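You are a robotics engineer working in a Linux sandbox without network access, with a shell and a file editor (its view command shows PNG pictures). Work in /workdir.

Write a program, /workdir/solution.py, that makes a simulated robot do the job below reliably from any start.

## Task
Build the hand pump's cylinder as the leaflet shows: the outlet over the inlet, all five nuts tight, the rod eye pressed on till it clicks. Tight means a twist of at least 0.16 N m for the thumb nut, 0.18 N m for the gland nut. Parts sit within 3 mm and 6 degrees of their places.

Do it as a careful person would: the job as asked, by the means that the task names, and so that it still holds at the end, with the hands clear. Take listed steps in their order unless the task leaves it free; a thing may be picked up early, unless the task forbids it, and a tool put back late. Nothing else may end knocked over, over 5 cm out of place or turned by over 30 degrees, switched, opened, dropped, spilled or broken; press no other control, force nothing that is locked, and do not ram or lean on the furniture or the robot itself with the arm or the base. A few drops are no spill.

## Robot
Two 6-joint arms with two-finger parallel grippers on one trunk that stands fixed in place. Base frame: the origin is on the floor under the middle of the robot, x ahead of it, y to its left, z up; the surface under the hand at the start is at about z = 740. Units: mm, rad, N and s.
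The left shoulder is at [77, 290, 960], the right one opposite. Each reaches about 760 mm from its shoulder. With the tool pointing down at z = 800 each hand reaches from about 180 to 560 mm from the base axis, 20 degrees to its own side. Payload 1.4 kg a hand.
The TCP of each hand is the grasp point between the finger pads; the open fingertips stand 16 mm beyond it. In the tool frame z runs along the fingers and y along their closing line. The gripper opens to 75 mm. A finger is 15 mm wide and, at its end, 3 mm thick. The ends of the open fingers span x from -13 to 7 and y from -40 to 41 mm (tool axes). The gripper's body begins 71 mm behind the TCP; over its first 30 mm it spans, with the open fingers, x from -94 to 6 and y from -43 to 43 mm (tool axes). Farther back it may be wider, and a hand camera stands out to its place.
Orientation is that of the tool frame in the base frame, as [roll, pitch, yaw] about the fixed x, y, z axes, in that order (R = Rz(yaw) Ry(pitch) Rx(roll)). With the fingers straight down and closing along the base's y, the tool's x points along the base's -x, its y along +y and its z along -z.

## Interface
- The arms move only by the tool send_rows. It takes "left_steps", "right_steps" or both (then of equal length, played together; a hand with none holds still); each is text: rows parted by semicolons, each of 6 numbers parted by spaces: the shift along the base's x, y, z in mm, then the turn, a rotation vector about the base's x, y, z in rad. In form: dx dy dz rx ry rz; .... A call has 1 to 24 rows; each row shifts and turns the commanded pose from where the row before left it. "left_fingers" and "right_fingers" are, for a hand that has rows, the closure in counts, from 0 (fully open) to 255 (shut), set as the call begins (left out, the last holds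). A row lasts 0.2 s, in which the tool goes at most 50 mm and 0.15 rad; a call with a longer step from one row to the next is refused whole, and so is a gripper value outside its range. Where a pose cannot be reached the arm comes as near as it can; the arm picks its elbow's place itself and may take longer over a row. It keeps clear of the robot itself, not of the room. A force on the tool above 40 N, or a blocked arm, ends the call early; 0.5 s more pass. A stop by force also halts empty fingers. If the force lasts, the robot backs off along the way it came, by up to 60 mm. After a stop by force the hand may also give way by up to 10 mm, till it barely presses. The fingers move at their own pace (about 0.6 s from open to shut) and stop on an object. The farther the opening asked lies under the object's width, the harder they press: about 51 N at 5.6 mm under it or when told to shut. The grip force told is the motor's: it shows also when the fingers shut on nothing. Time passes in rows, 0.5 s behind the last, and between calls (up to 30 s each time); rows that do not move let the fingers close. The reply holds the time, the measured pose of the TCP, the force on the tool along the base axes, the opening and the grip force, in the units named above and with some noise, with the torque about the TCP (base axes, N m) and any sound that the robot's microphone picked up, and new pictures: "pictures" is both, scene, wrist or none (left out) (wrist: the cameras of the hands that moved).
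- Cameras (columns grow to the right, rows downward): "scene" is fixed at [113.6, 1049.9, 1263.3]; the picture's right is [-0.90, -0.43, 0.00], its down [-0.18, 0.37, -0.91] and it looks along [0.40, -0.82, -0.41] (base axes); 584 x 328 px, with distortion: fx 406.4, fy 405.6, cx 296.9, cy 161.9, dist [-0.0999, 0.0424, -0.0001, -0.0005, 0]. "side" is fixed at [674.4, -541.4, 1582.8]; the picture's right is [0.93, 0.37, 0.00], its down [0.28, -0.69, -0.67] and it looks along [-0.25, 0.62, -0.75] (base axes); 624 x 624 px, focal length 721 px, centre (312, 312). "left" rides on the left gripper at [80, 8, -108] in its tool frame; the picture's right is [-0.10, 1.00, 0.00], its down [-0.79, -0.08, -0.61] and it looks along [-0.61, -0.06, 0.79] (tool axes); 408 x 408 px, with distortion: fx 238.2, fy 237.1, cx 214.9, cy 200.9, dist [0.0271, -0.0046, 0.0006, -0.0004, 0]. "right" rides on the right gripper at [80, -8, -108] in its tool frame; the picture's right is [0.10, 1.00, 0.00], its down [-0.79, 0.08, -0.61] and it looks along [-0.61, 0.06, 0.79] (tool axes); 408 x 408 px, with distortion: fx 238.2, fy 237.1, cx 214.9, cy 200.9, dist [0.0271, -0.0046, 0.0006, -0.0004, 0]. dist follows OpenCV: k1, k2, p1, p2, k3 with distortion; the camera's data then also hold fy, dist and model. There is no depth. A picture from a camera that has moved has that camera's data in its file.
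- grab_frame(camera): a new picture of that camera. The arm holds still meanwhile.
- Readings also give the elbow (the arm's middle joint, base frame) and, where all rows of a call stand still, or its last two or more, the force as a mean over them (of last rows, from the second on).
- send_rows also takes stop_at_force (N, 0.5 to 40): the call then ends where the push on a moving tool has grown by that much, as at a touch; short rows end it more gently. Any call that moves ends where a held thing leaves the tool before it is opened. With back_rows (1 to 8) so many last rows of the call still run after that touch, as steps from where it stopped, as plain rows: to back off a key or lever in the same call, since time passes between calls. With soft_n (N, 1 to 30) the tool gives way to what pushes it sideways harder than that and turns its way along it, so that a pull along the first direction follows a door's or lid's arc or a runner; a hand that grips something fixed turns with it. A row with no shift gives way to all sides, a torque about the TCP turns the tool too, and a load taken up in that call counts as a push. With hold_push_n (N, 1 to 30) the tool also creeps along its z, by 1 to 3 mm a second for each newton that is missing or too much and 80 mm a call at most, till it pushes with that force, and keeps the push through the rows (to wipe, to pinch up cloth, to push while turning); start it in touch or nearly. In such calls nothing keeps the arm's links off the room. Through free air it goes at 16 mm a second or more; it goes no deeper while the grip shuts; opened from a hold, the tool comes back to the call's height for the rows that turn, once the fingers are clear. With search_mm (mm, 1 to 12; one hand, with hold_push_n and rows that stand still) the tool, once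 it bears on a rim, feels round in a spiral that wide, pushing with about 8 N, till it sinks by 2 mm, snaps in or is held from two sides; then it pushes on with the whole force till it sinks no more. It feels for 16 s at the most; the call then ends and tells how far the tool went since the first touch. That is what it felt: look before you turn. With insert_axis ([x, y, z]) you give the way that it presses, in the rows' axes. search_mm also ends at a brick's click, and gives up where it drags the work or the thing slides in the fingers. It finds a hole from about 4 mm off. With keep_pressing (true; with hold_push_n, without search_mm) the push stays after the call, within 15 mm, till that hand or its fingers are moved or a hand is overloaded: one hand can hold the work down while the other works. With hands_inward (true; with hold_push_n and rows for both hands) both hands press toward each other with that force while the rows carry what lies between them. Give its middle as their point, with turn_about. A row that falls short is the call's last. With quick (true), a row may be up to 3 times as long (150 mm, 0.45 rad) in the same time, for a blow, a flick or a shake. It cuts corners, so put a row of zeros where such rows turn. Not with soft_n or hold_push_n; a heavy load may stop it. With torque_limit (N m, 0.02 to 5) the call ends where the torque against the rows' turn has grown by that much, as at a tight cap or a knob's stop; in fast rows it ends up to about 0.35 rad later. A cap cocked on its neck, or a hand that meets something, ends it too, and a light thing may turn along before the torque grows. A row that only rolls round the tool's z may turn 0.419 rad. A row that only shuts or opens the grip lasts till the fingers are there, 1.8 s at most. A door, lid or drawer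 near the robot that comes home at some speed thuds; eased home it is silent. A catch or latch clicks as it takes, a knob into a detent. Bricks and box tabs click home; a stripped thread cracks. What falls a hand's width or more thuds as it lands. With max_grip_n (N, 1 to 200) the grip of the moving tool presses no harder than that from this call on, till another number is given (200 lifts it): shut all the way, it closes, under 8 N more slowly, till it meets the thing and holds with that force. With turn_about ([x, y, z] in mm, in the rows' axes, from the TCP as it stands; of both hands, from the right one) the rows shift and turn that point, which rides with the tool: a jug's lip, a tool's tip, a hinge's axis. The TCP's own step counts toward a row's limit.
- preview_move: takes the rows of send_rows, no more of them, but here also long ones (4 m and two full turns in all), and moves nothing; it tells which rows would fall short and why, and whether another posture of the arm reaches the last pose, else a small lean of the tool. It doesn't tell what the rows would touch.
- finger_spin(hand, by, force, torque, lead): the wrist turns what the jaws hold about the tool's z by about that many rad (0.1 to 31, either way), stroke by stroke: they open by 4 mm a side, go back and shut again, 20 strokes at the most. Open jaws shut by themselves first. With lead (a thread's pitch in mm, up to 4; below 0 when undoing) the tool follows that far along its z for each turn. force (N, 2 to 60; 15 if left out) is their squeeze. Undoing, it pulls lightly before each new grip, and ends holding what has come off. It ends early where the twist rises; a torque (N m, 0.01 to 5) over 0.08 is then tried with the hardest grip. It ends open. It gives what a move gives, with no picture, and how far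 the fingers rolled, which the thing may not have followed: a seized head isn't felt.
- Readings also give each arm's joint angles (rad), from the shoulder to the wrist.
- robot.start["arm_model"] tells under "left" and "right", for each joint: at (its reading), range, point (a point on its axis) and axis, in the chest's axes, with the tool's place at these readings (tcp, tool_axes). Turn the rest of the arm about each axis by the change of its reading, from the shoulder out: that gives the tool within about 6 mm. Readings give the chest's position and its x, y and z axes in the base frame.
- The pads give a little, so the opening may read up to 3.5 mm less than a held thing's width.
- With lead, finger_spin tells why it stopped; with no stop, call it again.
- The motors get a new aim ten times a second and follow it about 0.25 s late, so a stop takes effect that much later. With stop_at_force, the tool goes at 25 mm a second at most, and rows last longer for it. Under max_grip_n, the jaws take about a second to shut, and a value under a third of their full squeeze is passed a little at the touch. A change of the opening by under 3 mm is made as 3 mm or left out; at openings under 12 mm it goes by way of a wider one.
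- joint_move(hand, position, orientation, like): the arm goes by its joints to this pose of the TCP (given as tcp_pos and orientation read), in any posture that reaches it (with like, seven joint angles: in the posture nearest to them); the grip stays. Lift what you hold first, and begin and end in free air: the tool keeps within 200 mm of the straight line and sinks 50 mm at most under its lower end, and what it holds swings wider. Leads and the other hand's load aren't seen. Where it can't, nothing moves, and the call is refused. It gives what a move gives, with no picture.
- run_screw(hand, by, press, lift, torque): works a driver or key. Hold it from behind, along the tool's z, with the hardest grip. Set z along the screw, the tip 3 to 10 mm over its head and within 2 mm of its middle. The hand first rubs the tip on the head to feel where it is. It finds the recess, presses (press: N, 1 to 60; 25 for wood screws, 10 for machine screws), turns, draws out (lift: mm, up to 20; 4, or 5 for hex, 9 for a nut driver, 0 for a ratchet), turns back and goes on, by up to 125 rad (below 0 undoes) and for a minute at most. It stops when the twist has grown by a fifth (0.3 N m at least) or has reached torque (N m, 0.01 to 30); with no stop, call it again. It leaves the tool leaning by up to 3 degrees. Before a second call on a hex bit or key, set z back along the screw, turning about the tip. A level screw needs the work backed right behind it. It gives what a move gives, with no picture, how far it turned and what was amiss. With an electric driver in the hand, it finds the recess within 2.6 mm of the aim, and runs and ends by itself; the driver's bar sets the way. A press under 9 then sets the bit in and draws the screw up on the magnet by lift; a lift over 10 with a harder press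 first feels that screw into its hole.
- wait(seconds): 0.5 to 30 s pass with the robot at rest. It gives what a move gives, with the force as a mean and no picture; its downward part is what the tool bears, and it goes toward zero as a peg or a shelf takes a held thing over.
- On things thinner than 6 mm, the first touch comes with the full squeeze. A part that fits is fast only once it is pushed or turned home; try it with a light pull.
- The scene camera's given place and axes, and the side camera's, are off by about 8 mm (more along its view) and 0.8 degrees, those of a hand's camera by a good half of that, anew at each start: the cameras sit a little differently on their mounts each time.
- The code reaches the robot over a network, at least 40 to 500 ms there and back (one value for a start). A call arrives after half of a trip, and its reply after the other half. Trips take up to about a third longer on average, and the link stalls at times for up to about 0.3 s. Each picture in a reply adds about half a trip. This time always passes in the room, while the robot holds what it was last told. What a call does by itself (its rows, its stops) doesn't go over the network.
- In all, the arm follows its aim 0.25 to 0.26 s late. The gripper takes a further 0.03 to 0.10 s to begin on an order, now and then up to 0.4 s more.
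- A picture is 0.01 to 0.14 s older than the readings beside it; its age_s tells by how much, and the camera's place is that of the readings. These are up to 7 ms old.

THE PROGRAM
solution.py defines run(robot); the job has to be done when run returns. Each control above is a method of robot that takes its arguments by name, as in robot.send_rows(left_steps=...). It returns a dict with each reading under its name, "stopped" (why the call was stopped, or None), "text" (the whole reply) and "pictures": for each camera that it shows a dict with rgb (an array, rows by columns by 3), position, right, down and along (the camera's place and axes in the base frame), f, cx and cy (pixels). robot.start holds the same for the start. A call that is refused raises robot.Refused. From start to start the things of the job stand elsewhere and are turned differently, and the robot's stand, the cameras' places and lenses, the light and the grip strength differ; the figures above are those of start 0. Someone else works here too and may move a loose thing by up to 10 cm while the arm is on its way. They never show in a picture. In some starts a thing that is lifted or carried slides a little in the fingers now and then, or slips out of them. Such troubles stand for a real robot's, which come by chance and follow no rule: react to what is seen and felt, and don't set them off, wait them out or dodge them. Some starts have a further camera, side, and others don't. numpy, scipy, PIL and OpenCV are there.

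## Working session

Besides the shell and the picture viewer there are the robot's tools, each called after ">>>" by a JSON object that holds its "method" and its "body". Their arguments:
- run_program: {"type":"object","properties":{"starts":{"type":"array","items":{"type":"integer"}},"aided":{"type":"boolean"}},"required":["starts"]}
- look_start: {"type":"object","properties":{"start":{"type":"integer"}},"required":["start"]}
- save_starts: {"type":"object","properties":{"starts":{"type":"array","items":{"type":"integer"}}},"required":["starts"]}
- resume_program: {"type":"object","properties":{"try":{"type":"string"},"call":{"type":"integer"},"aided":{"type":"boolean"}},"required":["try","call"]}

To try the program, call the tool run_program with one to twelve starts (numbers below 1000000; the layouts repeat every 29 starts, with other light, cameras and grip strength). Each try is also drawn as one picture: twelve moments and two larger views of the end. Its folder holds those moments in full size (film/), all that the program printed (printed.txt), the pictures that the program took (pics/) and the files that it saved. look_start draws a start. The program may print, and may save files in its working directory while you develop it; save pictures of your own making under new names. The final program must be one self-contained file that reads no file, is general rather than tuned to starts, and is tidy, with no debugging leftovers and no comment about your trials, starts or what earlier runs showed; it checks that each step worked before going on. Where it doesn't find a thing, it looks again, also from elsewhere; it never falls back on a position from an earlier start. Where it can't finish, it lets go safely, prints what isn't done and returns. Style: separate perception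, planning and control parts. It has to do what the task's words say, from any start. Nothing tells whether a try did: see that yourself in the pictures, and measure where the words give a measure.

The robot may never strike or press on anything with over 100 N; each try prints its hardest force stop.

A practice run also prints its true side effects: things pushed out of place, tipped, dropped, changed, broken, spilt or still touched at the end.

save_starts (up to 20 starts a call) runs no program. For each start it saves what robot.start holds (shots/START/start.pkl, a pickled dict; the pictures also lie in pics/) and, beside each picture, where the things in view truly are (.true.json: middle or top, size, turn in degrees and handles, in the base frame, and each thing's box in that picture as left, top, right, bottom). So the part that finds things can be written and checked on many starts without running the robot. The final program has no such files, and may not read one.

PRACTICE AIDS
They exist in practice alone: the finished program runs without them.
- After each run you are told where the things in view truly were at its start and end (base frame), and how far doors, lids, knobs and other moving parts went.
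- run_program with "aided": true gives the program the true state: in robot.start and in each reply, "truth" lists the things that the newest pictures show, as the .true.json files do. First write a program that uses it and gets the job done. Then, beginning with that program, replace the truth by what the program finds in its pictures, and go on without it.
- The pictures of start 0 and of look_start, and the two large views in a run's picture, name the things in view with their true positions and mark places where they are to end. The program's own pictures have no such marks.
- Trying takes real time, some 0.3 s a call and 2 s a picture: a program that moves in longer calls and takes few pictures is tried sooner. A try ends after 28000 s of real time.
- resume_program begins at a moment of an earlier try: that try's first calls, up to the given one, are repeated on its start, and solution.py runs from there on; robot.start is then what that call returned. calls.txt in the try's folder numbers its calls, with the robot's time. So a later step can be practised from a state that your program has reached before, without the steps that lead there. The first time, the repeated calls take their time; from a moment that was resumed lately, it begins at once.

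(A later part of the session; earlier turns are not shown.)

```bash
cd /workdir; cat src/h_task.py
```

```text
# ======================================================================================
# Control: fitting a part and turning a nut
# ======================================================================================


class Fitting:
    """Brings the part that the main hand holds over the pump down into its place."""

    def __init__(self, hands, thing, goal):
        self.hands, self.world, self.arm, self.thing = hands, hands.world, hands.arms[MAIN], thing
        self.foot, self.seat = self.world.the("foot"), SEATS[thing.kind]
        self.place = goal  # in the foot's frame

    def pose_at(self, z):
        """The part's pose in the foot's frame; one that goes on the piston's rod first aims at that rod's end."""
        point = origin(self.place)
        if self.seat.above > PISTON_TOP and z > self.seat.entries[0] - 4:
            point = apply(self.world.the("piston").local, 2 * MIDDLE["piston"])
        return pose(point * [1, 1, 0] + z * EZ, axes(self.place))

    def tool(self, z):
        return self.foot.local @ self.pose_at(z) @ inverse(self.thing.local)

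    def height(self):
        return (inverse(self.foot.local) @ self.world.pose_of(self.thing))[2, 3]

    def offset(self):
        """How far the part is beside its way down."""
        return origin(self.world.pose_of(self.thing)) - origin(self.foot.local @ self.pose_at(self.height()))

    def touching(self, motion, *arguments, **options):
        """Makes a motion in which the part may bear on the pump, and looks at where both then are."""
        world = self.world
        world.loosen(self.thing, 0.15, 0.005, 0.005)
        world.loosen(self.foot, [0.1, 0.1, 0], 0, 0.001)
        stopped = motion(*arguments, look=True, **options)
        T = inverse(self.foot.local) @ self.world.pose_of(self.thing)  #DBG
        log("    ", motion.__name__, origin(T), np.degrees(T[:2, 2]).round(1), self.arm.reply[MAIN + "_force"], self.arm.width, stopped or "")
        self.hands.check_hold(self.arm, self.thing)
        if stopped:
            raise Mishap(f"the {self.thing.kind} was stopped on its way in: {stopped}")

    def wander(self, radius):
        """Slides the part round in a spiral on what it rests on, turning it to and fro if it is not round."""
        angle = self.hands.planner.random.uniform(0, 7) + np.arange(22.0)
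        reach = np.r_[np.linspace(0.5, radius, 21), 0]
        spin = reach * np.sin(0.7 * angle) / 150 * (self.thing.kind in KEYED)
        motions = np.c_[reach[:, None] * (about(EZ, angle) @ EX), spin[:, None] * EZ]
        path = self.arm.reachable(nudged(self.tool(self.height() - 1.5), motions))
        self.touching(self.arm.drive, path, free=False, force=1.5)

    def sight_rod(self):
        """Finds the end of the piston's rod, which is free to lean, before the held part hides it."""
        piston = self.world.the("piston")
        self.world.place(piston, pose(SEATS["piston"].rest * EZ), [0.3, 0.3, 0.6], 0.007, 0, self.foot)
        self.arm.line(self.tool(PISTON_TOP + 28), 8.0, look=True, free=False)
        self.world.place(piston, piston.local, 0.03, 0.0006, 0, self.foot)
        log("    rod", apply(piston.local, 2 * MIDDLE["piston"]))

    def aim(self, z, aside):
        """Brings the part to a height, ready to go on down; gives the shift of the commands that this needs."""
        arm, bias = self.arm, aside
        for attempt in range(9):
            arm.line(self.tool(z + 10), 7.0, free=False)
            arm.poise(shifted(self.tool(z + 10), bias), shifted(self.tool(z - 2), bias))
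            arm.line(shifted(self.tool(z), bias), 5.0, look=True)
            self.hands.check_hold(arm, self.thing)
            miss = self.offset() - aside
            log("    miss", miss, self.height() - z)
            if norm(miss) < 0.75 + 0.15 * attempt:
                break
            bias = bias - np.clip(miss + min(self.height() - z, 0) * EZ, -2.5, 2.5) / (1.5 + attempt / 2)
        return bias * [1, 1, 0]

    def enter(self, entry, sink=2.0):
        """Aims the part just above a rod's end or an opening, then tries and feels round; gives whether it went on.

        Later tries are made nearer to the camera and farther from it, for it judges that direction least well.
        """
        arm = self.arm
        for tries, shift in enumerate((0, 0, 1.3, -1.3, 2.4, -2.4)):
            if self.thing.kind in ("disc", "head") and entry > ROD_TOP:
                self.sight_rod()
            bias = self.aim(entry + 3, shift * unit(arm.tool()[:3, 0] * [1, 1, 0]))
            self.touching(arm.line, shifted(self.tool(entry - 3.5), bias), 3.0, free=False)
            if self.thing.kind == "barrel" and self.height() > entry + 3.6:  # it stands on the seal
                return False
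            if self.height() > entry - 2:
                force = min(self.seat.push, 4 + 3 * tries, 13)
                self.touching(arm.press, [self.tool(entry - 3)] * 6, -force * EZ, 1.0)
            for radius in (1.6, 2.4 + 0.2 * tries):
                if self.height() > entry - 2:
                    self.wander(radius)
            if norm(self.offset()) < 9 and self.height() < entry - (sink if norm(self.offset()) < 2.3 else 2):
                return True
        return False

    def push(self, goal, margin=2.5):
        """Pushes the part down to a height or a snap, harder while it stays behind; gives whether it got there."""
        force, step, stalls, self.arm.heard = 0.0, 8.0, 0, ""
        for _ in range(30):
            z = self.height()
            if self.thing.kind == "eye" and any(sound in self.arm.heard for sound in ("snap", "click")):
                return True
            if z < goal + 0.8 or stalls > 1:
                break
            to = max(z - step, goal - 1)
            poses = [self.tool(level) for level in np.r_[np.linspace(z, to, 5), to]]
            self.touching(self.arm.press, poses, -force * EZ, 1.0)
            gone = z - self.height()
            log("       force", force)
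            stalls += gone < 0.5 and force >= self.seat.push * (0.45 if z < goal + margin else 1)
            force = np.clip(force + np.clip(0.5 * (self.height() - to) + 3 * (gone < 1), -5, 6), 0, self.seat.push)
            step = np.clip(2 * gone, 2, 20)
        return self.height() < goal + margin

    def feel_rod_end(self):
        """The height that is read when a nut lies on its rod's end, off the middle."""
        aside = 4 * self.arm.tool()[:3, 1]
        self.arm.line(shifted(self.tool(ROD_TOP + 10), aside), 6.0, free=False)
        self.touching(self.arm.line, shifted(self.tool(ROD_TOP - 3), aside), 3.0, free=False)
        first = self.height()
        self.touching(self.arm.press, [shifted(self.tool(first - 1), aside)] * 6, -2 * EZ, 1.0)
        return min(self.height() + 0.2, (first + self.height()) / 2)

    def lever_seal(self, low_side):
        """Lowers the barrel's rim into the loop of the hanging seal, and pushes the seal's high side off the boss."""
        arm, planner, spins = self.arm, self.hands.planner, np.radians(np.arange(-90, 91, 15))
        places = pose(origin(self.place), about(EZ, spins) @ axes(self.place))
        q = planner.joints(MAIN, shifted(self.foot.local @ places @ inverse(self.thing.local), 16 * low_side + 17 * EZ))
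        able = np.flatnonzero(joint_room(q) > 0.1)
        if len(able):
            room = np.minimum(planner.clearance(MAIN, q[able], arm.width), 5) - abs(spins[able])
            self.place = places[able[room.argmax()]]
            log("    lever", low_side, room.max())
        arm.line(shifted(self.tool(80), 16 * low_side), 10.0)
        self.hands.descend(arm, lambda: shifted(self.tool(60), 16 * low_side), 16, 1.5, 3, True, 2.0)
        self.touching(arm.line, shifted(self.tool(BOSS_TOP + 1.5), 16 * low_side), 3.0, free=False)
        self.touching(arm.line, shifted(self.tool(BOSS_TOP + 1.5), -3 * low_side), 1.2, free=False)
        arm.rise(20, 8.0, free=False)

    def start_barrel(self):
        """Gets the barrel on the boss, once the seal is seen to lie round that."""
        seal, place = self.world.the("barrel seal"), self.place
        for _ in range(8):
            self.arm.line(self.tool(80), 10.0, look=True, free=False)
            self.world.choose(self.arm.view, seal, SEAL_POSES, 1.0, 0.05)
            if tilt_of(seal.local) > 0.35:
                self.lever_seal(unit(self.world.pose_of(seal)[:3, 2] * [1, 1, 0]))
            elif self.place is not place:
                self.place = place
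            elif self.enter(BOSS_TOP):
                return True
        return False

    def insert(self):
        seat, kind, arm = self.seat, self.thing.kind, self.arm
        if kind in DROPPED:
            z = self.place[2, 3]
            arm.line(self.tool(z + 16), 8.0, look=True, free=False)
            self.hands.descend(arm, lambda: self.tool(z), 16, 0.4 if z > 80 else 2.2, 16, True, 2.0)
            return self.hands.check_hold(arm, self.thing)
        if kind == "thumb nut":
            started = self.enter(self.feel_rod_end(), 0.9)
        else:
            started = self.start_barrel() if kind == "barrel" else all(self.enter(entry) for entry in seat.entries)
        if not started:
            raise Mishap(f"the {kind} does not go on")
        if kind in ("gland seal", "buffer"):
            arm.set_grip(0, 35)
            self.push(seat.release)  # the next part takes it the rest of the way
        elif kind == "eye":
            if not self.push(seat.release - 12) and self.height() > seat.release + 1:
                raise Mishap("the eye does not click home")
        elif kind != "thumb nut":
            for radius in np.arange(1.2, 3.5, 0.3):
                if self.push(seat.release, 14 if kind == "piston" else 2.5):
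                    return
                self.wander(radius)
            raise Mishap(f"the {kind} does not go down")

    def release(self):
        """Lets go, and draws the hand up clear of the pump."""
        arm, thing, z = self.arm, self.thing, self.height()
        falls = self.seat.rest < self.seat.release or thing.kind == "piston"
        if thing.kind not in DROPPED:
            arm.line(arm.tool(), free=False)
        arm.set_grip(release_opening(thing.kind))
        if thing.kind == "ball":
            self.place = pose()
        self.world.place(thing, self.pose_at(self.seat.rest if falls else z), [0.4, 0.4, 1.5], 0.006, 0.02, self.foot)
        if thing.kind == "barrel seal":
            self.world.loosen(thing, [1, 1, 4], 0.2)
        if thing.kind == "head":
            piston = self.world.the("piston")
            self.world.place(piston, pose(piston.local[2, 3] * EZ), [0.3, 0.3, 1], 0.002, 0, self.foot)
        tips = apply(arm.tool(), 16 * EZ)[2] - TABLE
        arm.rise(max(self.seat.above, z + 2 * MIDDLE[thing.kind][2] + 14) - tips, 8.0, look=True, free=False)
        fit = arm.fits.get(thing)  #DBG
        log("  released", fit and (fit.quality.round(2), fit.surprise.round(1), fit.count), origin(thing.local))

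    def run(self):
        try:
            self.insert()
        except Mishap:
            self.arm.rise(max(5.0, self.seat.above - self.height()), 8.0, free=False)
            raise
        self.release()


class Spanner:
    """Turns a nut that sits on its thread with the main hand's fingers, stroke by stroke."""

    def __init__(self, hands, nut):
        self.hands, self.world, self.arm, self.nut = hands, hands.world, hands.arms[MAIN], nut
        self.grip, self.opening = GRIPS[nut.kind], GRIPS[nut.kind].width + 9
        yaws, best = heading(MAIN, self.world.middle_of(nut)) + np.radians(np.arange(-130, 131, 5.0)), (0,)
        for self.pitch in np.radians([0, 10, 20]):
            q = hands.planner.joints(MAIN, self.tool(yaws))
            able = joint_room(q) > 0.04
            able[able] = hands.planner.clearance(MAIN, q[able], self.opening, [nut]) > 3
            stretch = yaws[largest_patch(able)]
            if len(stretch) > best[0] + 3:
                best = len(stretch), self.pitch, stretch[-1], stretch[0]
        if best[0] < 8:
            raise Mishap(f"no room to turn the {nut.kind}")
        _, self.pitch, self.first, self.last = best
        log("  spanner", self.pitch, self.first - self.last)

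    def tool(self, yaw, rise=0.0):
        point = apply(self.world.pose_of(self.nut), self.grip.point) + np.asarray(rise)[..., None] * EZ
        return pose(point, tool_axes(yaw, self.pitch)) @ pose([0.5, 0, self.grip.depth - 17])

    def yaw(self):
        closing = self.arm.tool()[:3, 1]
        middle = (self.first + self.last) / 2
        return middle + wrap(np.arctan2(closing[1], closing[0]) - np.pi / 2 - middle)

    def swing(self, to, step, opening, lead=0.0, force=0.0, **options):
        """Sets the fingers, then rolls the hand round the nut; it sinks by the lead for each turn."""
        arm, start = self.arm, self.yaw()
        turned = (to - start) * np.r_[np.linspace(0, 1, 2 + int(abs(to - start) / step))[1:], 1]
        commands = arm.led(arm.reachable(self.tool(start + turned, lead * turned / (2 * np.pi))))[0]
        commands -= force * jacobian(MAIN, commands[-1])[2] / 1000 / STIFFNESS
        return arm.send(np.vstack([joints_for(MAIN, arm.aim), commands]), opening, quick=step > 0.14, **options)

    def __enter__(self):
        self.hands.travel(MAIN, self.tool(self.first, 45), opening=self.opening, look=True)
        self.hands.descend(self.arm, lambda: self.tool(self.first), 25, 1.0)
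        return self

    def __exit__(self, *error):
        self.arm.set_grip(self.opening)
        self.world.loosen(self.world.the("foot"), [0.5, 0.5, 0], 0, 0.02)
        self.arm.rise(45, 8.0, look=True, free=False)

    def stroke(self, angle, step, squeeze, force, twist):
        """Grips the nut and turns it, then goes back open; gives how far it turned if the twist stopped it."""
        arm, world, start = self.arm, self.world, self.yaw()
        world.loosen(self.nut, [0.05, 0.05, 0.6], 0.003)
        world.loosen(world.the("head"), 0.03, 0.002)
        world.loosen(world.the("foot"), [0.1, 0.1, 0], 0, 0.005)
        arm.set_grip(0, squeeze)
        if not self.hands.holds(arm, self.nut.kind):
            raise Mishap(f"the {self.nut.kind} is not between the fingers")
        foot = world.the("foot").local  #DBG
        stopped = self.swing(max(self.last, start - angle), step, None, 1.0, force, torque_limit=twist)
        turned = start - self.yaw()
        slipped = arm.reply[MAIN + "_wrist_torque"][2] > twist + 0.11
        torque = arm.reply[MAIN + "_wrist_torque"], arm.reply[MAIN + "_force"], arm.width  #DBG
        arm.set_grip(self.opening)
        if stopped:
            world.loosen(world.the("foot"), [1, 1, 0], 0, 0.03)
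        self.swing(self.first, 0.4, None, look=True)
        log("    stroke", self.nut.local[2, 3], turned, *torque, (stopped or "")[-30:], motion_between(foot, world.the("foot").local)[[0, 1, 5]], np.degrees(world.the("head").local[:2, 2]))
        return turned if "torque" in (stopped or "") else 0.0 if slipped else None

    def run_down(self, goal):
        """Spins the nut down to a height with a light grip, bearing on it until its thread has caught."""
        start = self.nut.local[2, 3]
        for count in range(30):
            height = self.nut.local[2, 3]
            if height < goal + 0.3:
                return
            force = 0 if count > 1 and height < start - 1.5 else 2.5 + count / 3
            if self.stroke(np.inf, 0.4, 14, force, 0.14) is not None and self.nut.local[2, 3] < goal + 2:
                return
        raise Mishap(f"the {self.nut.kind} does not run down")

    def tighten(self, twist):
        """Turns the nut on by less than a turn; gives whether it soon withstood the twist."""
        turned = self.stroke(2.3, 0.11, 35, 8.0, twist)
        if turned is None:
            self.stroke(2.3, 0.11, 35, 8.0, twist)
        return turned is not None and turned < 0.9


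# ======================================================================================
# The task
# ======================================================================================

TWIST = {"thumb nut": 0.16, "gland nut": 0.18}  # N m
SPARE_TWIST = 0.07
NUT_SEATS = {"thumb nut": HEAD_PLATE, "gland nut": 27.0}  # over the head's underside
CROSSWISE = (0, 2, 1, 3)


class Builder(Hands):
    """Follows the leaflet, step by step; a step that goes wrong is tried again after a fresh look."""

    def __init__(self, robot):
        super().__init__(robot)
        self.fitted, self.site_limit = {}, 3.0

    def empty_hands(self):
        for hand, arm in self.arms.items():
            for thing in self.world.held_by(hand):
                self.check_hold(arm, thing)
                self.put(thing, self.planner.refuges(thing, hand))
                thing.misses = 2  # it may not be lying as was thought

    def tidy(self):
        """Puts down what is still held, and finds again what is no longer where it was."""
        world = self.world
        self.empty_hands()
        if not world.every("foot"):
            self.search()
        if not world.every("foot"):
            raise Mishap("the foot was not found")
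        if world.the("foot").misses > 1:
            self.find_foot()
        for thing in world.loose():
            if thing.misses > 1:
                log("  gone", thing.kind)
                self.last_seen = world.middle_of(thing)
                world.remove(thing)
        if self.last_seen is not None:
            near, self.last_seen = self.last_seen, None
            self.search(near)

    def attempt(self, step, *arguments):
        for _ in range(9):
            try:
                self.tidy()
                self.place_foot()
                return step(*arguments)
            except Mishap as mishap:
                print(f"{mishap}.")
        raise Mishap("a step failed too often")

    def place_foot(self):
        """Draws the foot to where the main hand reaches over it, after clearing its way."""
        planner, foot, arm = self.planner, self.world.the("foot"), self.arms[MAIN]
        for _ in range(12):
            if planner.site_cost(origin(foot.local)) <= self.site_limit:
                return
            in_the_way = planner.choose_site()
            log("site", planner.site, [thing.kind for thing in in_the_way])
            if in_the_way:
                self.move(in_the_way[0])
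            elif planner.site is None:
                self.site_limit = planner.site_cost(origin(foot.local)) + 8
            else:
                grasp = planner.towing_grasp()
                self.close_on(foot, grasp)
                start, way = arm.tool(), (planner.site - origin(foot.local)) * [1, 1, 0]
                arm.rise(3, 3.0, free=False, force=-3.0)
                aim = way + 3 * EZ
                for _ in range(3):
                    arm.line(shifted(start, aim), 7.0, free=False, force=-3.0)
                    short = (origin(start) + way - origin(arm.tool())) * [1, 1, 0]
                    log("  tow", motion_between(shifted(start, way), arm.tool()), arm.reply[MAIN + "_force"], arm.width)
                    if norm(short) < 6 or not self.holds(arm, "foot"):
                        break
                    aim = aim + short * min(1, 25 / norm(short))
                arm.press([shifted(start, way - short)] * 7, np.zeros(3), 1.0)
                foot.local = shifted(foot.local, (origin(arm.tool()) - origin(start)) * [1, 1, 0])
                self.world.loosen(foot, [8, 8, 0], 0, 0.2)
                self.site_limit, planner.site = planner.site_cost(planner.site) + 8, None
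                arm.set_grip(grasp.opening)
                arm.rise(grasp.rise + 15, 8.0, free=False)
                self.find_foot()

    def fetch(self, kind, place):
        """Gets a part of this kind into the main hand, held so that it can go to its place."""
        world = self.world
        for _ in range(8):
            if not any(thing.kind == kind for thing in world.loose()):
                self.search()
            things = [thing for thing in world.loose() if thing.kind == kind]
            if not things:
                raise Mishap(f"no {kind} was found")
            thing = min(things, key=lambda thing: reach_of(MAIN, origin(thing.local)) + 200 * tilt_of(thing.local))
            if self.move(thing, self.planner.seat_goals(kind, place)):
                return thing
        raise Mishap(f"the {kind} could not be brought to the pump")

    def sits(self, thing):
        """Whether the hand's camera shows a part in its place, at once or from other sides."""
        arm, eyes, point = self.arms[MAIN], [], self.world.middle_of(thing)
        while not arm.sees(thing) and len(eyes) < 3:
            eyes.append(origin(self.world.camera_of(arm.view)))
            self.view_from(*self.planner.viewpoint(point, eyes, [MAIN], self.lowest()))
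            fit = arm.fits.get(thing)  #DBG
            log("  sits", fit and (fit.quality.round(2), fit.surprise.round(1), fit.count), origin(thing.local))
        return arm.sees(thing)

    def install(self, kind, number=None):
        world, place = self.world, np.zeros(3) if number is None else ROD_PLACES[number]
        thing = self.fetch(kind, place)
        if kind == "ball":
            thing.local = pose(apply(thing.local, MIDDLE[kind]) + MIDDLE[kind], FINGERS_DOWN)
        into_foot = inverse(world.the("foot").local)
        goal = self.carry(thing, self.planner.seat_goals(kind, place))
        Fitting(self, thing, into_foot @ goal.pose).run()
        if not self.sits(thing):
            self.lose(thing, "is not in its place")
        self.fitted[kind, number] = thing

    def run_down(self, kind, number=None):
        """Leaves a nut a little short of its seat, so that it does not pull the head askew."""
        with Spanner(self, self.fitted[kind, number]) as spanner:
            spanner.run_down(self.world.the("head").local[2, 3] + NUT_SEATS[kind] + 1.6)

    def tighten(self, kind, numbers=(None,)):
        """Goes round the nuts, turning each a little, until all in a row are found tight."""
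        tight = 0
        for number in 10 * numbers:
            with Spanner(self, self.fitted[kind, number]) as spanner:
                tight = tight + 1 if spanner.tighten(TWIST[kind] + SPARE_TWIST) else 0
            if tight == max(len(numbers), 2):
                return
        raise Mishap(f"a {kind} does not get tight")

    def steps(self):
        """The leaflet's steps: what each does, the method that does it, and its arguments."""
        steps = [("fit", self.install, (kind,)) for kind in ("ball", "barrel seal", "barrel", "piston", "disc", "head")]
        for number in CROSSWISE:
            steps += [("fit", self.install, ("thumb nut", number)), ("run down", self.run_down, ("thumb nut", number))]
        steps += [("tighten", self.tighten, ("thumb nut", CROSSWISE)), ("fit", self.install, ("gland seal",)),
                  ("fit", self.install, ("gland nut",)), ("run down", self.run_down, ("gland nut",)),
                  ("tighten", self.tighten, ("gland nut",))]
        return steps + [("fit", self.install, (kind,)) for kind in ("buffer", "eye")]

    def withdraw(self):
        """Leaves the hands empty and clear of the work."""
        for action, arguments in [(self.empty_hands, ())] + [(self.park, (hand,)) for hand in SIDE]:
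            try:
                action(*arguments)
            except Mishap as mishap:
                print(f"{mishap}.")


def run(robot):
    builder = Builder(robot)
    steps = builder.steps()
    try:
        builder.survey()
        while steps:
            builder.attempt(steps[0][1], *steps[0][2])
            steps.pop(0)
    except (Mishap, robot.Refused) as problem:
        print(f"Stopped: {problem}.")
    builder.withdraw()
    print("Not done: " + ", ".join(f"{verb} {arguments[0]}" for verb, _, arguments in steps) if steps else "The cylinder is built.")
```

```bash
cd /workdir; cat src/c_estimate.py
```

```text
# ======================================================================================
# Perception: pictures, outlines laid on their edges, and the filter
# ======================================================================================

Reading = namedtuple("Reading", "joints slack width")  # slack: each joint's side of its backlash
Outline = namedtuple("Outline", "points directions")
Fit = namedtuple("Fit", "motion information pull quality count surprise")
DIRECTIONS = 12


def sample(image, pixels):
    pixels = pixels.astype(np.float32)
    return cv2.remap(image, pixels[..., 0], pixels[..., 1], cv2.INTER_LINEAR, borderMode=cv2.BORDER_REPLICATE)


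class View:
    """A hand camera's picture with the readings that go with it."""

    def __init__(self, hand, picture, reading):
        self.hand, self.reading, self.rgb = hand, reading, np.asarray(picture["rgb"])
        self.focal = np.array([picture["f"], picture.get("fy", picture["f"])])
        self.centre = np.array([picture["cx"], picture["cy"]])
        self.distortion = np.array(picture.get("dist", np.zeros(5)), float)
        self.size = np.array(self.rgb.shape[1::-1])
        self.smooth = cv2.GaussianBlur(self.rgb.astype(np.float32), (0, 0), 0.6)
        self.grain = float(np.median(self.contrast(self.smooth[:, 1:], self.smooth[:, :-1])))
        self._maps = None

    @staticmethod
    def contrast(a, b):
        return norm(a - b) / ((a + b).mean(-1) / 2 + 25)

    def strength(self, contrast):
        """From 0 for the picture's grain to 1 for a clear edge."""
        return np.clip((contrast - 1.5 * self.grain) / (0.07 + 1.5 * self.grain), 0, 1)

    def pixels(self, camera, points):
        local = (points - origin(camera)) @ axes(camera)
        depth = np.maximum(local[..., 2], 1)
        x, y = local[..., 0] / depth, local[..., 1] / depth
        r = np.minimum(x * x + y * y, 3)
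        k1, k2, p1, p2, k3 = self.distortion
        gain = 1 + r * (k1 + r * (k2 + r * k3))
        bent = np.stack([x * gain + 2 * p1 * x * y + p2 * (r + 2 * x * x),
                         y * gain + p1 * (r + 2 * y * y) + 2 * p2 * x * y], -1)
        return bent * self.focal + self.centre

    def on_plane(self, camera, pixels, z):
        """Where the rays of these pixels meet the level plane at height z."""
        matrix = np.array([[self.focal[0], 0, self.centre[0]], [0, self.focal[1], self.centre[1]], [0, 0, 1]])
        flat = cv2.undistortPoints(np.array(pixels, float).reshape(-1, 1, 2), matrix, self.distortion)[:, 0]
        rays = np.c_[flat, np.ones(len(flat))] @ axes(camera).T
        return origin(camera) + rays * ((z - camera[2, 3]) / np.minimum(rays[:, 2], -1e-3))[:, None]

    def past_hand(self, mount):
        """Which pixels the view's own hand leaves free."""
        free = np.ones(self.rgb.shape[:2], np.uint8)
        fingers = [(solid.corners + EY * self.reading.width / 2) * [1, side, 1]
                   for solid in FINGER_SOLIDS for side in (1, -1)]
        for corners in fingers + [PALM.corners]:
            cv2.fillConvexPoly(free, cv2.convexHull(self.pixels(mount, corners).astype(np.int32)), 0)
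        return ndimage.binary_erosion(free, iterations=5)

    def inside(self, pixels, border=4):
        return ((pixels > border) & (pixels < self.size - 1 - border)).all(-1)

    def projected(self, camera, outline):
        """An outline's pixels, and the normals to it in the picture."""
        pixels = self.pixels(camera, outline.points)
        along = unit(self.pixels(camera, outline.points + 0.1 * outline.directions) - pixels)
        return pixels, np.c_[along[:, 1], -along[:, 0]]

    def flow(self, camera, points, pivot):
        """How the points' pixels move with a small motion about the pivot: n x 2 x 6."""
        here = self.pixels(camera, points)
        shift = np.stack([(self.pixels(camera, points + 0.01 * e) - here) / 0.01 for e in np.eye(3)], -1)
        return np.concatenate([shift, -shift @ skew(points - pivot)], -1)

    def edge_maps(self):
        """For each direction of a normal, how well an edge with that normal passes each pixel."""
        if self._maps is None:
            image = cv2.GaussianBlur(self.smooth, (0, 0), 0.7)
            level = image.mean(2, keepdims=True) + 25
            gx, gy = (cv2.Sobel(image, -1, *order) / 6 / level for order in ((1, 0), (0, 1)))
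            angles = np.arange(DIRECTIONS) * np.pi / DIRECTIONS
            slopes = np.stack([norm(gx * np.cos(a) + gy * np.sin(a)) for a in angles])
            alignment = (slopes / (slopes.max(0) + 1e-6)) ** 4
            self._maps = (255 * self.strength(slopes) * alignment).astype(np.uint8)
        return self._maps

    def edge_evidence(self, pixels, normals):
        """From 0 to 1, how well an edge with each normal passes each pixel."""
        slot = np.round(np.arctan2(normals[..., 1], normals[..., 0]) / np.pi * DIRECTIONS).astype(int)
        at = np.clip(np.round(pixels).astype(int), 0, self.size - 1)
        return self.edge_maps()[slot % DIRECTIONS, at[..., 1], at[..., 0]] / 255

    def glint(self, pixels):
        """How clearly a small round highlight lies on one of these pixels."""
        grey = np.log(self.smooth.mean(2) + 25)
        xx, xy, yy = (ndimage.gaussian_filter(grey, 1.5, order) for order in ((0, 2), (1, 1), (2, 0)))
        return sample(-(xx + yy) / 2 - np.hypot((xx - yy) / 2, xy), pixels[None]).max()

    def nearest_edges(self, pixels, normals, reach):
        """For each pixel the offset along its normal to the likeliest edge, and that edge's strength."""
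        steps = np.arange(-reach - 1, reach + 1.01, 0.5)
        grid = pixels[:, None] + normals[:, None] * steps[:, None]
        along = np.c_[-normals[:, 1], normals[:, 0]][:, None]
        profile = sum(sample(self.smooth, grid + k * along) for k in (-1, 0, 1)) / 3
        slope = norm(profile[:, 2:] - profile[:, :-2])
        contrast = self.contrast(profile[:, 2:], profile[:, :-2])[:, 1:-1]
        peak = (slope[:, 1:-1] >= slope[:, :-2]) & (slope[:, 1:-1] > slope[:, 2:])
        merit = peak * np.minimum(contrast, 0.3) ** 0.7 * np.exp(-0.5 * (steps[2:-2] / (0.6 * reach)) ** 2)
        row, best = np.arange(len(pixels)), merit.argmax(1)
        a, b, c = (slope[row, best + k] for k in range(3))
        offset = steps[2:-2][best] + 0.25 * (a - c) / np.minimum(a - 2 * b + c, -1e-6)
        strength = self.strength(contrast[row, best]) * (merit[row, best] > 0)
        return np.where(strength > 0, offset, 0), strength


def bare_outline(view, camera, shapes, T, spacing):
    """The outline of shapes at a pose with nothing else in the way, a point every so many pixels."""
    eye = apply(inverse(T), origin(camera))
    pieces = [shape.edges(eye, max(norm(eye), 90) / view.focal[0] * spacing) for shape in shapes]
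    points, directions = joined(pieces)
    source = np.repeat(np.arange(len(pieces)), [len(piece[0]) for piece in pieces])
    shown = np.ones(len(points), bool)
    for k, shape in enumerate(shapes if len(shapes) > 1 else ()):
        shown &= (source == k) | ~shape.hides(points, eye, -0.4)
    return Outline(apply(T, points[shown]), directions[shown] @ axes(T).T)


def moved(outline, pivot, motion):
    R = turn(motion[3:])
    return Outline((outline.points - pivot) @ R.T + pivot + motion[:3], outline.directions @ R.T)


def coarse_motions(view, camera, outline, pivot, spread, count, budget=6000):
    """The best few motions of an outline on a grid that covers three sigmas of the spread."""
    every = 1 + len(outline.points) // 150
    outline = Outline(outline.points[::every], outline.directions[::every])
    pixels, normals = view.projected(camera, outline)
    values, vectors = np.linalg.eigh(spread)
    root = vectors * np.sqrt(np.maximum(values, 0))
    flow = view.flow(camera, outline.points, pivot) @ root
    across = (flow * normals[..., None]).sum(1)
    values, vectors = np.linalg.eigh(across.T @ across / len(across))
    sigma, cell = np.sqrt(np.maximum(values, 1e-9)), 0.9
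    while np.prod(2 * (3.2 * sigma // cell) + 1) > 2 * budget:
        cell *= 1.1
    ticks = [np.arange(-(3.2 * s // cell), 3.2 * s // cell + 1) * cell / s for s in sigma]
    grid = np.stack(np.meshgrid(*ticks), -1).reshape(-1, 6)
    grid = grid[norm(grid) < 3.6]
    shifts = (grid @ vectors.T @ flow.reshape(-1, 6).T).reshape(len(grid), -1, 2)
    score = view.edge_evidence(pixels + shifts, normals).mean(1) - 0.008 * (grid ** 2).sum(1)
    motions = []
    while len(motions) < count and np.isfinite(score.max()):
        best = score.argmax()
        motions.append(root @ vectors @ grid[best])
        score[norm((grid - grid[best]) * sigma) < 2.5 * cell] = -np.inf
    return motions


def refined(view, camera, outline, pivot, spread, motion):
    """Lays an outline on the nearest edges, starting from a motion; the spread is the prior."""
    prior = np.linalg.inv(spread + np.diag([1e-4] * 3 + [1e-9] * 3))
    for reach in (3.5, 2.5, 2.0, 1.5):
        here = moved(outline, pivot, motion)
        pixels, normals = view.projected(camera, here)
        offset, strength = view.nearest_edges(pixels, normals, reach)
        J = (view.flow(camera, here.points, pivot + motion[:3]) * normals[..., None]).sum(1)
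        step = np.zeros(6)
        for _ in range(4):
            weight = strength / (1 + ((offset - J @ step) / (0.3 * reach)) ** 2) / 0.6 ** 2
            information, pull = J.T @ (J * weight[:, None]), J.T @ (weight * (offset + J @ motion))
            step = np.linalg.solve(information + prior, pull) - motion
        motion = motion + step
    quality = np.mean(strength * np.exp(-0.5 * ((offset - J @ step) / 0.7) ** 2))
    return Fit(motion, information, pull, quality, len(offset), motion @ prior @ motion)


def variances(shift, tilt, spin):
    return np.diag(np.r_[shift * np.ones(3), tilt * np.ones(2), spin] ** 2)


def is_good(fit, kind):
    """Whether a fit shows its part; the clear barrel and the shiny ball have faint outlines."""
    least = {"barrel": 0.17, "ball": 0.3, None: 0.55}.get(kind, 0.38)
    return fit is not None and fit.surprise < 25 and fit.quality > least


class Calibration:
    """How an arm truly stands, given what its motors read."""

    BASE, OFFSET, LOCAL, BACKLASH, SAG, MOUNT = (slice(6 * k, 6 * k + 6) for k in range(6))
    STRETCH = 36  # how much of the base's error is lost as the elbow straightens
    PASSING = np.r_[LOCAL, STRETCH]  # these hold only near the present posture
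    MEAN = np.r_[np.zeros(4), -0.015, np.zeros(13), -0.0031, -0.0005, -0.0003, -0.0011, -0.0022, -0.0016,
                 0, 0.0006, 0.0002, 0.0065, 0.005, 0, np.zeros(7)]
    SIGMA = np.r_[10, 8, 5, 0.004, 0.01, 0.004, 0.012, 0.012, 0.012, 0.045, 0.035, 0.035,
                  np.full(6, 0.0016), np.full(6, 0.0008), 1e-5, 0.0006, 0.0006, 0.0025, 0.002, 1e-5,
                  6, 5, 6, 0.005, 0.005, 0.005, 0.8]

    def __init__(self, hand, slots, mount):
        self.hand, self.slots, self.nominal_mount = hand, slots, mount
        self.values = self.MEAN.copy()
        self.last_joints = np.zeros(6)

    def base(self):
        centre = pose(arm_base(self.hand))
        return nudged(centre, self.values[self.BASE]) @ inverse(centre)

    def mount(self):
        return nudged(self.nominal_mount, self.values[self.MOUNT])

    def offsets(self, q, slack):
        v = self.values
        return (v[self.OFFSET] + v[self.LOCAL] + v[self.BACKLASH] * slack
                + v[self.SAG] * gravity_torque(self.hand, q))

    def stretch_shift(self, q):
        return np.clip((1.15 - q[..., 2:3]) / 0.7, 0, 1) * self.values[:3] * [1, 1, 0]

    def tool(self, q, slack=0.0):
        """The tool's true pose at these readings."""
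        T = self.base() @ forward(self.hand, q + self.offsets(q, slack))
        return shifted(T, self.values[self.STRETCH] * self.stretch_shift(q))

    def joints(self, T):
        """The readings at which the tool truly has this pose, with the backlash at its middle."""
        T = inverse(self.base()) @ T
        shift = self.values[self.STRETCH] * self.stretch_shift(joints_for(self.hand, T))
        q = joints_for(self.hand, shifted(T, -shift))
        return q - self.offsets(q - self.values[self.OFFSET], 0.0)

    def nearest_joints(self, T, guess):
        """The readings within the limits that bring the tool nearest to a pose, its place first."""
        low, high = np.maximum(JOINT_LOW + 0.005, [-9, -9, 0.45, -9, -9, -9]), JOINT_HIGH - 0.005
        return least_squares(lambda q: motion_between(self.tool(q), T) * [1, 1, 1, 40, 40, 40],
                             np.clip(guess, low + 1e-4, high - 1e-4), bounds=(low, high), max_nfev=20).x

    def tool_gradient(self, reading):
        """How the tool's true pose changes with the values."""
        q = reading.joints
        J = jacobian(self.hand, q + self.offsets(q, reading.slack))
        return np.hstack([lever(origin(forward(self.hand, q)) - arm_base(self.hand)), J, J, J * reading.slack,
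                          J * gravity_torque(self.hand, q), np.zeros((6, 6)),
                          np.r_[self.stretch_shift(q), 0, 0, 0][:, None]])


class Thing:
    """A part with its pose in the frame of its carrier: a hand's name, another thing, or None."""

    def __init__(self, kind, slots):
        self.kind, self.slots, self.shapes, self.surface = kind, slots, SHAPES[kind], SURFACE[kind]
        self.carrier, self.local = None, pose()
        self.score, self.misses = 1.0, 0  # how sure its finding was; in how many views in a row it was not there


class World:
    """A Kalman filter over both arms' errors and the poses of all things."""

    ARM_SLOTS, MOST_THINGS = len(Calibration.MEAN), 20

    def __init__(self, mounts):
        self.arms = {hand: Calibration(hand, slice(i * self.ARM_SLOTS, (i + 1) * self.ARM_SLOTS), mounts[hand])
                     for i, hand in enumerate(SIDE)}
        self.things, self.readings = [], {}
        self.fixtures = []  # solids in the base frame that must not be touched
        self.table_room = np.zeros(GRID.shape[:2])  # each cell's distance from the table's edge
        self.pegs = []  # the places of the seals' rests on the board
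        self.covariance = np.zeros((2 * self.ARM_SLOTS + 6 * self.MOST_THINGS,) * 2)
        for arm in self.arms.values():
            self.forget(arm.slots, np.diag(arm.SIGMA ** 2))

    def forget(self, slots, covariance):
        self.covariance[slots, :] = self.covariance[:, slots] = 0
        self.covariance[slots, slots] = covariance

    def add(self, kind, T, shift, tilt, spin=0.0):
        used = {thing.slots.start for thing in self.things}
        start = next(s for s in range(2 * self.ARM_SLOTS, len(self.covariance), 6) if s not in used)
        self.things.append(Thing(kind, slice(start, start + 6)))
        self.place(self.things[-1], T, shift, tilt, spin)
        return self.things[-1]

    def remove(self, thing):
        self.things.remove(thing)

    def place(self, thing, T, shift, tilt, spin=0.0, carrier=None):
        """Sets a pose anew; the sigmas are along and about the carrier's axes."""
        thing.carrier, thing.local, thing.misses = carrier, T, 0
        self.forget(thing.slots, variances(shift, tilt, spin))

    def loosen(self, thing, shift, tilt=0.0, spin=0.0):
        self.covariance[thing.slots, thing.slots] += variances(shift, tilt, spin)

    def every(self, kind):
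        return [thing for thing in self.things if thing.kind == kind]

    def the(self, kind):
        return self.every(kind)[0]

    def held_by(self, hand):
        return [thing for thing in self.things if thing.carrier == hand]

    def loose(self):
        """The parts that lie about and are still to be built in."""
        return [thing for thing in self.held_by(None) if thing.kind not in ("board", "foot")]

    def missing(self):
        return [kind for kind in dict.fromkeys(PARTS) if len(self.every(kind)) < PARTS.count(kind)]

    def middle_of(self, thing):
        return apply(self.pose_of(thing), MIDDLE[thing.kind])

    def off_board(self, points):
        """How far points lie outside the board's outline; negative inside."""
        board = self.the("board").local
        return (abs(((points - origin(board)) @ axes(board))[..., :2]) - [115, 95]).max(-1)

    def room_at(self, points):
        return self.table_room[cell_of(points)]

    def rack(self):
        """Points that cover the rests of the seals on the board."""
        return np.vstack([np.zeros((0, 3))] + self.pegs)

    def shows(self, view, point):
        """Whether a point lies well within a view, with neither the hand nor a thing before it."""
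        camera, into = self.camera_of(view), inverse(self.arms[view.hand].tool(*view.reading[:2]))
        hidden = FingerPair(view.reading.width).hides(apply(into, point[None]), apply(into, origin(camera)), 10.0)[0]
        return view.inside(view.pixels(camera, point), 35) and not hidden and not self.screened(point, origin(camera))

    def screened(self, point, eye):
        """Whether something that is not at a point hides it from an eye."""
        start = point + 30 * unit(eye - point)
        for thing in self.things:
            into = inverse(self.pose_of(thing))
            if any(shape.hides(apply(into, start[None]), apply(into, eye), 4.0)[0] for shape in thing.shapes):
                return True
        return False

    def floor_under(self, points):
        return TABLE + BOARD_TOP * (self.off_board(points) < 0)

    def resting(self, kind, R, places):
        """The poses of a part, so turned, that lies on the table or the board with its middle over the places."""
        offsets = (SURFACE[kind] - MIDDLE[kind]) @ R.T
        height = (self.floor_under(places[..., None, :] + 0.9 * offsets) - offsets[:, 2]).max(-1)
        return pose(places * [1, 1, 0] + height[..., None] * EZ - R @ MIDDLE[kind], R)

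    def note(self, hand, reading):
        """Takes a new reading; what was learnt of an arm's local error fades as it moves on."""
        arm, self.readings[hand] = self.arms[hand], reading
        keep = np.exp(-0.05 - norm(reading.joints - arm.last_joints) / 0.8)
        local = np.arange(arm.slots.start, arm.slots.stop)[arm.PASSING]
        arm.last_joints = reading.joints
        arm.values[arm.PASSING] *= keep
        self.covariance[local, :] *= keep
        self.covariance[:, local] *= keep
        self.covariance[local, local] += (1 - keep ** 2) * arm.SIGMA[arm.PASSING] ** 2

    def pose_of(self, body):
        """The pose of a thing, of a hand's tool, or of the base (None)."""
        if isinstance(body, Thing):
            return self.pose_of(body.carrier) @ body.local
        return pose() if body is None else self.arms[body].tool(*self.readings[body][:2])

    def camera_of(self, view):
        arm = self.arms[view.hand]
        return arm.tool(*view.reading[:2]) @ arm.mount()

    def gradient(self, body, pivot):
        """How a body moves about the pivot with the filter's state."""
        G = np.zeros((6, len(self.covariance)))
        if isinstance(body, Thing):
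            G = self.gradient(body.carrier, pivot)
            into_base = np.kron(np.eye(2), axes(self.pose_of(body.carrier)))
            G[:, body.slots] += lever(pivot - origin(self.pose_of(body))) @ into_base
        elif body is not None:
            arm = self.arms[body]
            G[:, arm.slots] = lever(pivot - origin(self.pose_of(body))) @ arm.tool_gradient(self.readings[body])
        return G

    def gradient_in_view(self, view, body, pivot):
        """The same, as the view's camera sees it."""
        arm, G = self.arms[view.hand], self.gradient(body, pivot) - self.gradient(view.hand, pivot)
        into_base = np.kron(np.eye(2), axes(self.pose_of(view.hand)))
        G[:, arm.slots][:, arm.MOUNT] -= lever(pivot - origin(self.camera_of(view))) @ into_base
        return G

    def outline(self, view, shapes, T, own=None, spacing=3.5):
        """The outline of shapes at a pose, without what the fingers or other things hide."""
        camera, tool = self.camera_of(view), self.arms[view.hand].tool(*view.reading[:2])
        points, directions = bare_outline(view, camera, shapes, T, spacing)
        shown = view.inside(view.pixels(camera, points))
        points, directions = points[shown], directions[shown]
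        screens = [(thing.shapes, self.pose_of(thing), 0.8 if thing.carrier == view.hand else -0.8)
                   for thing in self.things if thing is not own]
        screens.append(([FingerPair(view.reading.width)], tool, 0.3 if own in self.held_by(view.hand) else 1.5))
        for screen, frame, grow in screens if own != view.hand else screens[:-1]:
            into = inverse(frame)
            for shape in screen if len(points) else ():
                shown = ~shape.hides(apply(into, points), apply(into, origin(camera)), grow)
                points, directions = points[shown], directions[shown]
        return Outline(points, directions)

    def match(self, view, shapes, T, spread, own=None, tries=2):
        """The best fit of shapes near a pose, or None if too little of them is in sight."""
        camera, outline = self.camera_of(view), self.outline(view, shapes, T, own)
        if len(outline.points) < 10:
            return None
        fits = []
        for motion in coarse_motions(view, camera, outline, origin(T), spread, tries):
            if norm(motion[:3]) + 50 * norm(motion[3:]) > 3:
                there = self.outline(view, shapes, nudged(T, motion), own)
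                outline = moved(there, origin(T) + motion[:3], -motion)
            if len(outline.points) >= 10:
                fits.append(refined(view, camera, outline, origin(T), spread, motion))
        return max(fits, key=lambda fit: fit.quality - 0.006 * fit.surprise, default=None)

    def correct(self, G, information, pull):
        """The filter's update for a measurement of G times the state's error."""
        cross = self.covariance @ G.T
        gain = cross @ np.linalg.inv(np.eye(len(G)) + information @ G @ cross)
        self.covariance -= gain @ information @ cross.T
        self.covariance = (self.covariance + self.covariance.T) / 2
        change = gain @ pull
        for arm in self.arms.values():
            arm.values += change[arm.slots]
        for thing in self.things:
            thing.local = nudged(thing.local, change[thing.slots])

    def spread(self, view, body):
        """How a body in a view moves with the filter's state, and how finely any picture can place it."""
        size = np.ptp(body.surface, axis=0).max() / 2 if isinstance(body, Thing) else 200.0
        pivot = origin(self.pose_of(body))
        sight = pivot - origin(self.camera_of(view))
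        pixel = norm(sight) / view.focal[0]
        blur = np.diag([(0.1 + 0.15 * pixel) ** 2] * 3 + [(0.002 + 0.3 * pixel / size) ** 2] * 3)
        blur[:3, :3] += np.outer(sight, sight) * (0.3 * pixel / size) ** 2
        return self.gradient_in_view(view, body, pivot), blur

    def measure(self, view, body):
        """Fits a thing (or the hand's own fingers) in a view, and learns from a good fit."""
        shapes, kind = (body.shapes, body.kind) if isinstance(body, Thing) else ([FingerPair(view.reading.width)], None)
        G, blur = self.spread(view, body)
        fit = self.match(view, shapes, self.pose_of(body), G @ self.covariance @ G.T + blur, body)
        if is_good(fit, kind):
            damping = np.linalg.inv(np.eye(6) + fit.information @ blur)
            self.correct(G, damping @ fit.information, damping @ fit.pull)
        return fit

    def follow(self, view, thing, shift, tilt, spin):
        """Seeks a thing more widely; if it fits clearly better elsewhere, it has slid or been pushed there."""
        T, carrier = self.pose_of(thing), self.pose_of(thing.carrier)
        G, blur = self.spread(view, thing)
        spread, into_base = G @ self.covariance @ G.T + blur, np.kron(np.eye(2), axes(carrier))
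        near = self.match(view, thing.shapes, T, spread, thing)
        if near and not (near.quality > 0.72 and near.surprise < 12):
            wide = self.match(view, thing.shapes, T, spread + into_base @ variances(shift, tilt, spin) @ into_base.T, thing, 4)
            if is_good(wide, thing.kind) and wide.count > 0.7 * near.count and (
                    wide.quality > near.quality + 0.12 - 0.003 * near.surprise + 1.5 / wide.count):
                log("   moved", thing.kind, wide.motion, near.quality, near.surprise, wide.quality)
                thing.local = inverse(carrier) @ nudged(T, wide.motion)
                self.loosen(thing, *(np.multiply(sigma, 0.5) for sigma in (shift, tilt, spin)))

    def choose(self, view, thing, poses, shift, tilt):
        """Sets a thing to the best fit near any of these poses on its carrier, if one is good."""
        carrier, before = self.pose_of(thing.carrier), thing.local
        self.place(thing, before, shift, tilt, carrier=thing.carrier)
        G, blur = self.spread(view, thing)
        fits = [(self.match(view, thing.shapes, carrier @ T, G @ self.covariance @ G.T + blur, thing, 1), T)
                for T in poses]
        fits = [(fit, T) for fit, T in fits if is_good(fit, thing.kind)]
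        if fits:
            fit, T = max(fits, key=lambda pair: pair[0].quality - 0.004 * pair[0].surprise)
            thing.local = inverse(carrier) @ nudged(carrier @ T, fit.motion)
            log("   chose", fit.quality, fit.surprise, origin(thing.local), np.degrees(tilt_of(thing.local)), thing.local[:2, 2])

    def observe(self, view):
        """Learns from all things in a view, the large and near ones first; gives their fits."""
        self.note(view.hand, view.reading)
        if not self.held_by(view.hand):
            self.measure(view, view.hand)
        camera, fits = self.camera_of(view), {}
        distance = {thing: norm(self.middle_of(thing) - origin(camera))
                    for thing in self.things if thing.kind != "lump"}
        for thing in sorted(distance, key=lambda thing: distance[thing] / np.ptp(thing.surface, axis=0).max()):
            if thing.carrier == view.hand and view.inside(view.pixels(camera, origin(self.pose_of(thing))), 15):
                swings = thing.kind == "barrel seal"  # it is held by its wall
                self.follow(view, thing, [2.5, 0.3 + 0.3 * swings, 2.5 + 1.5 * swings], [0.01 + 0.1 * swings, 0.1], 0.01)
            elif thing.kind == "foot" and distance[thing] < 350:
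                self.follow(view, thing, [3, 3, 0], 0, 0.06)
            if distance[thing] < 200 + 6 * np.ptp(thing.surface, axis=0).max():
                fit = fits[thing] = self.measure(view, thing)
                if fit and fit.count > 25:
                    thing.misses = thing.misses + 1 if fit.quality < 0.15 else 0
        return fits
```

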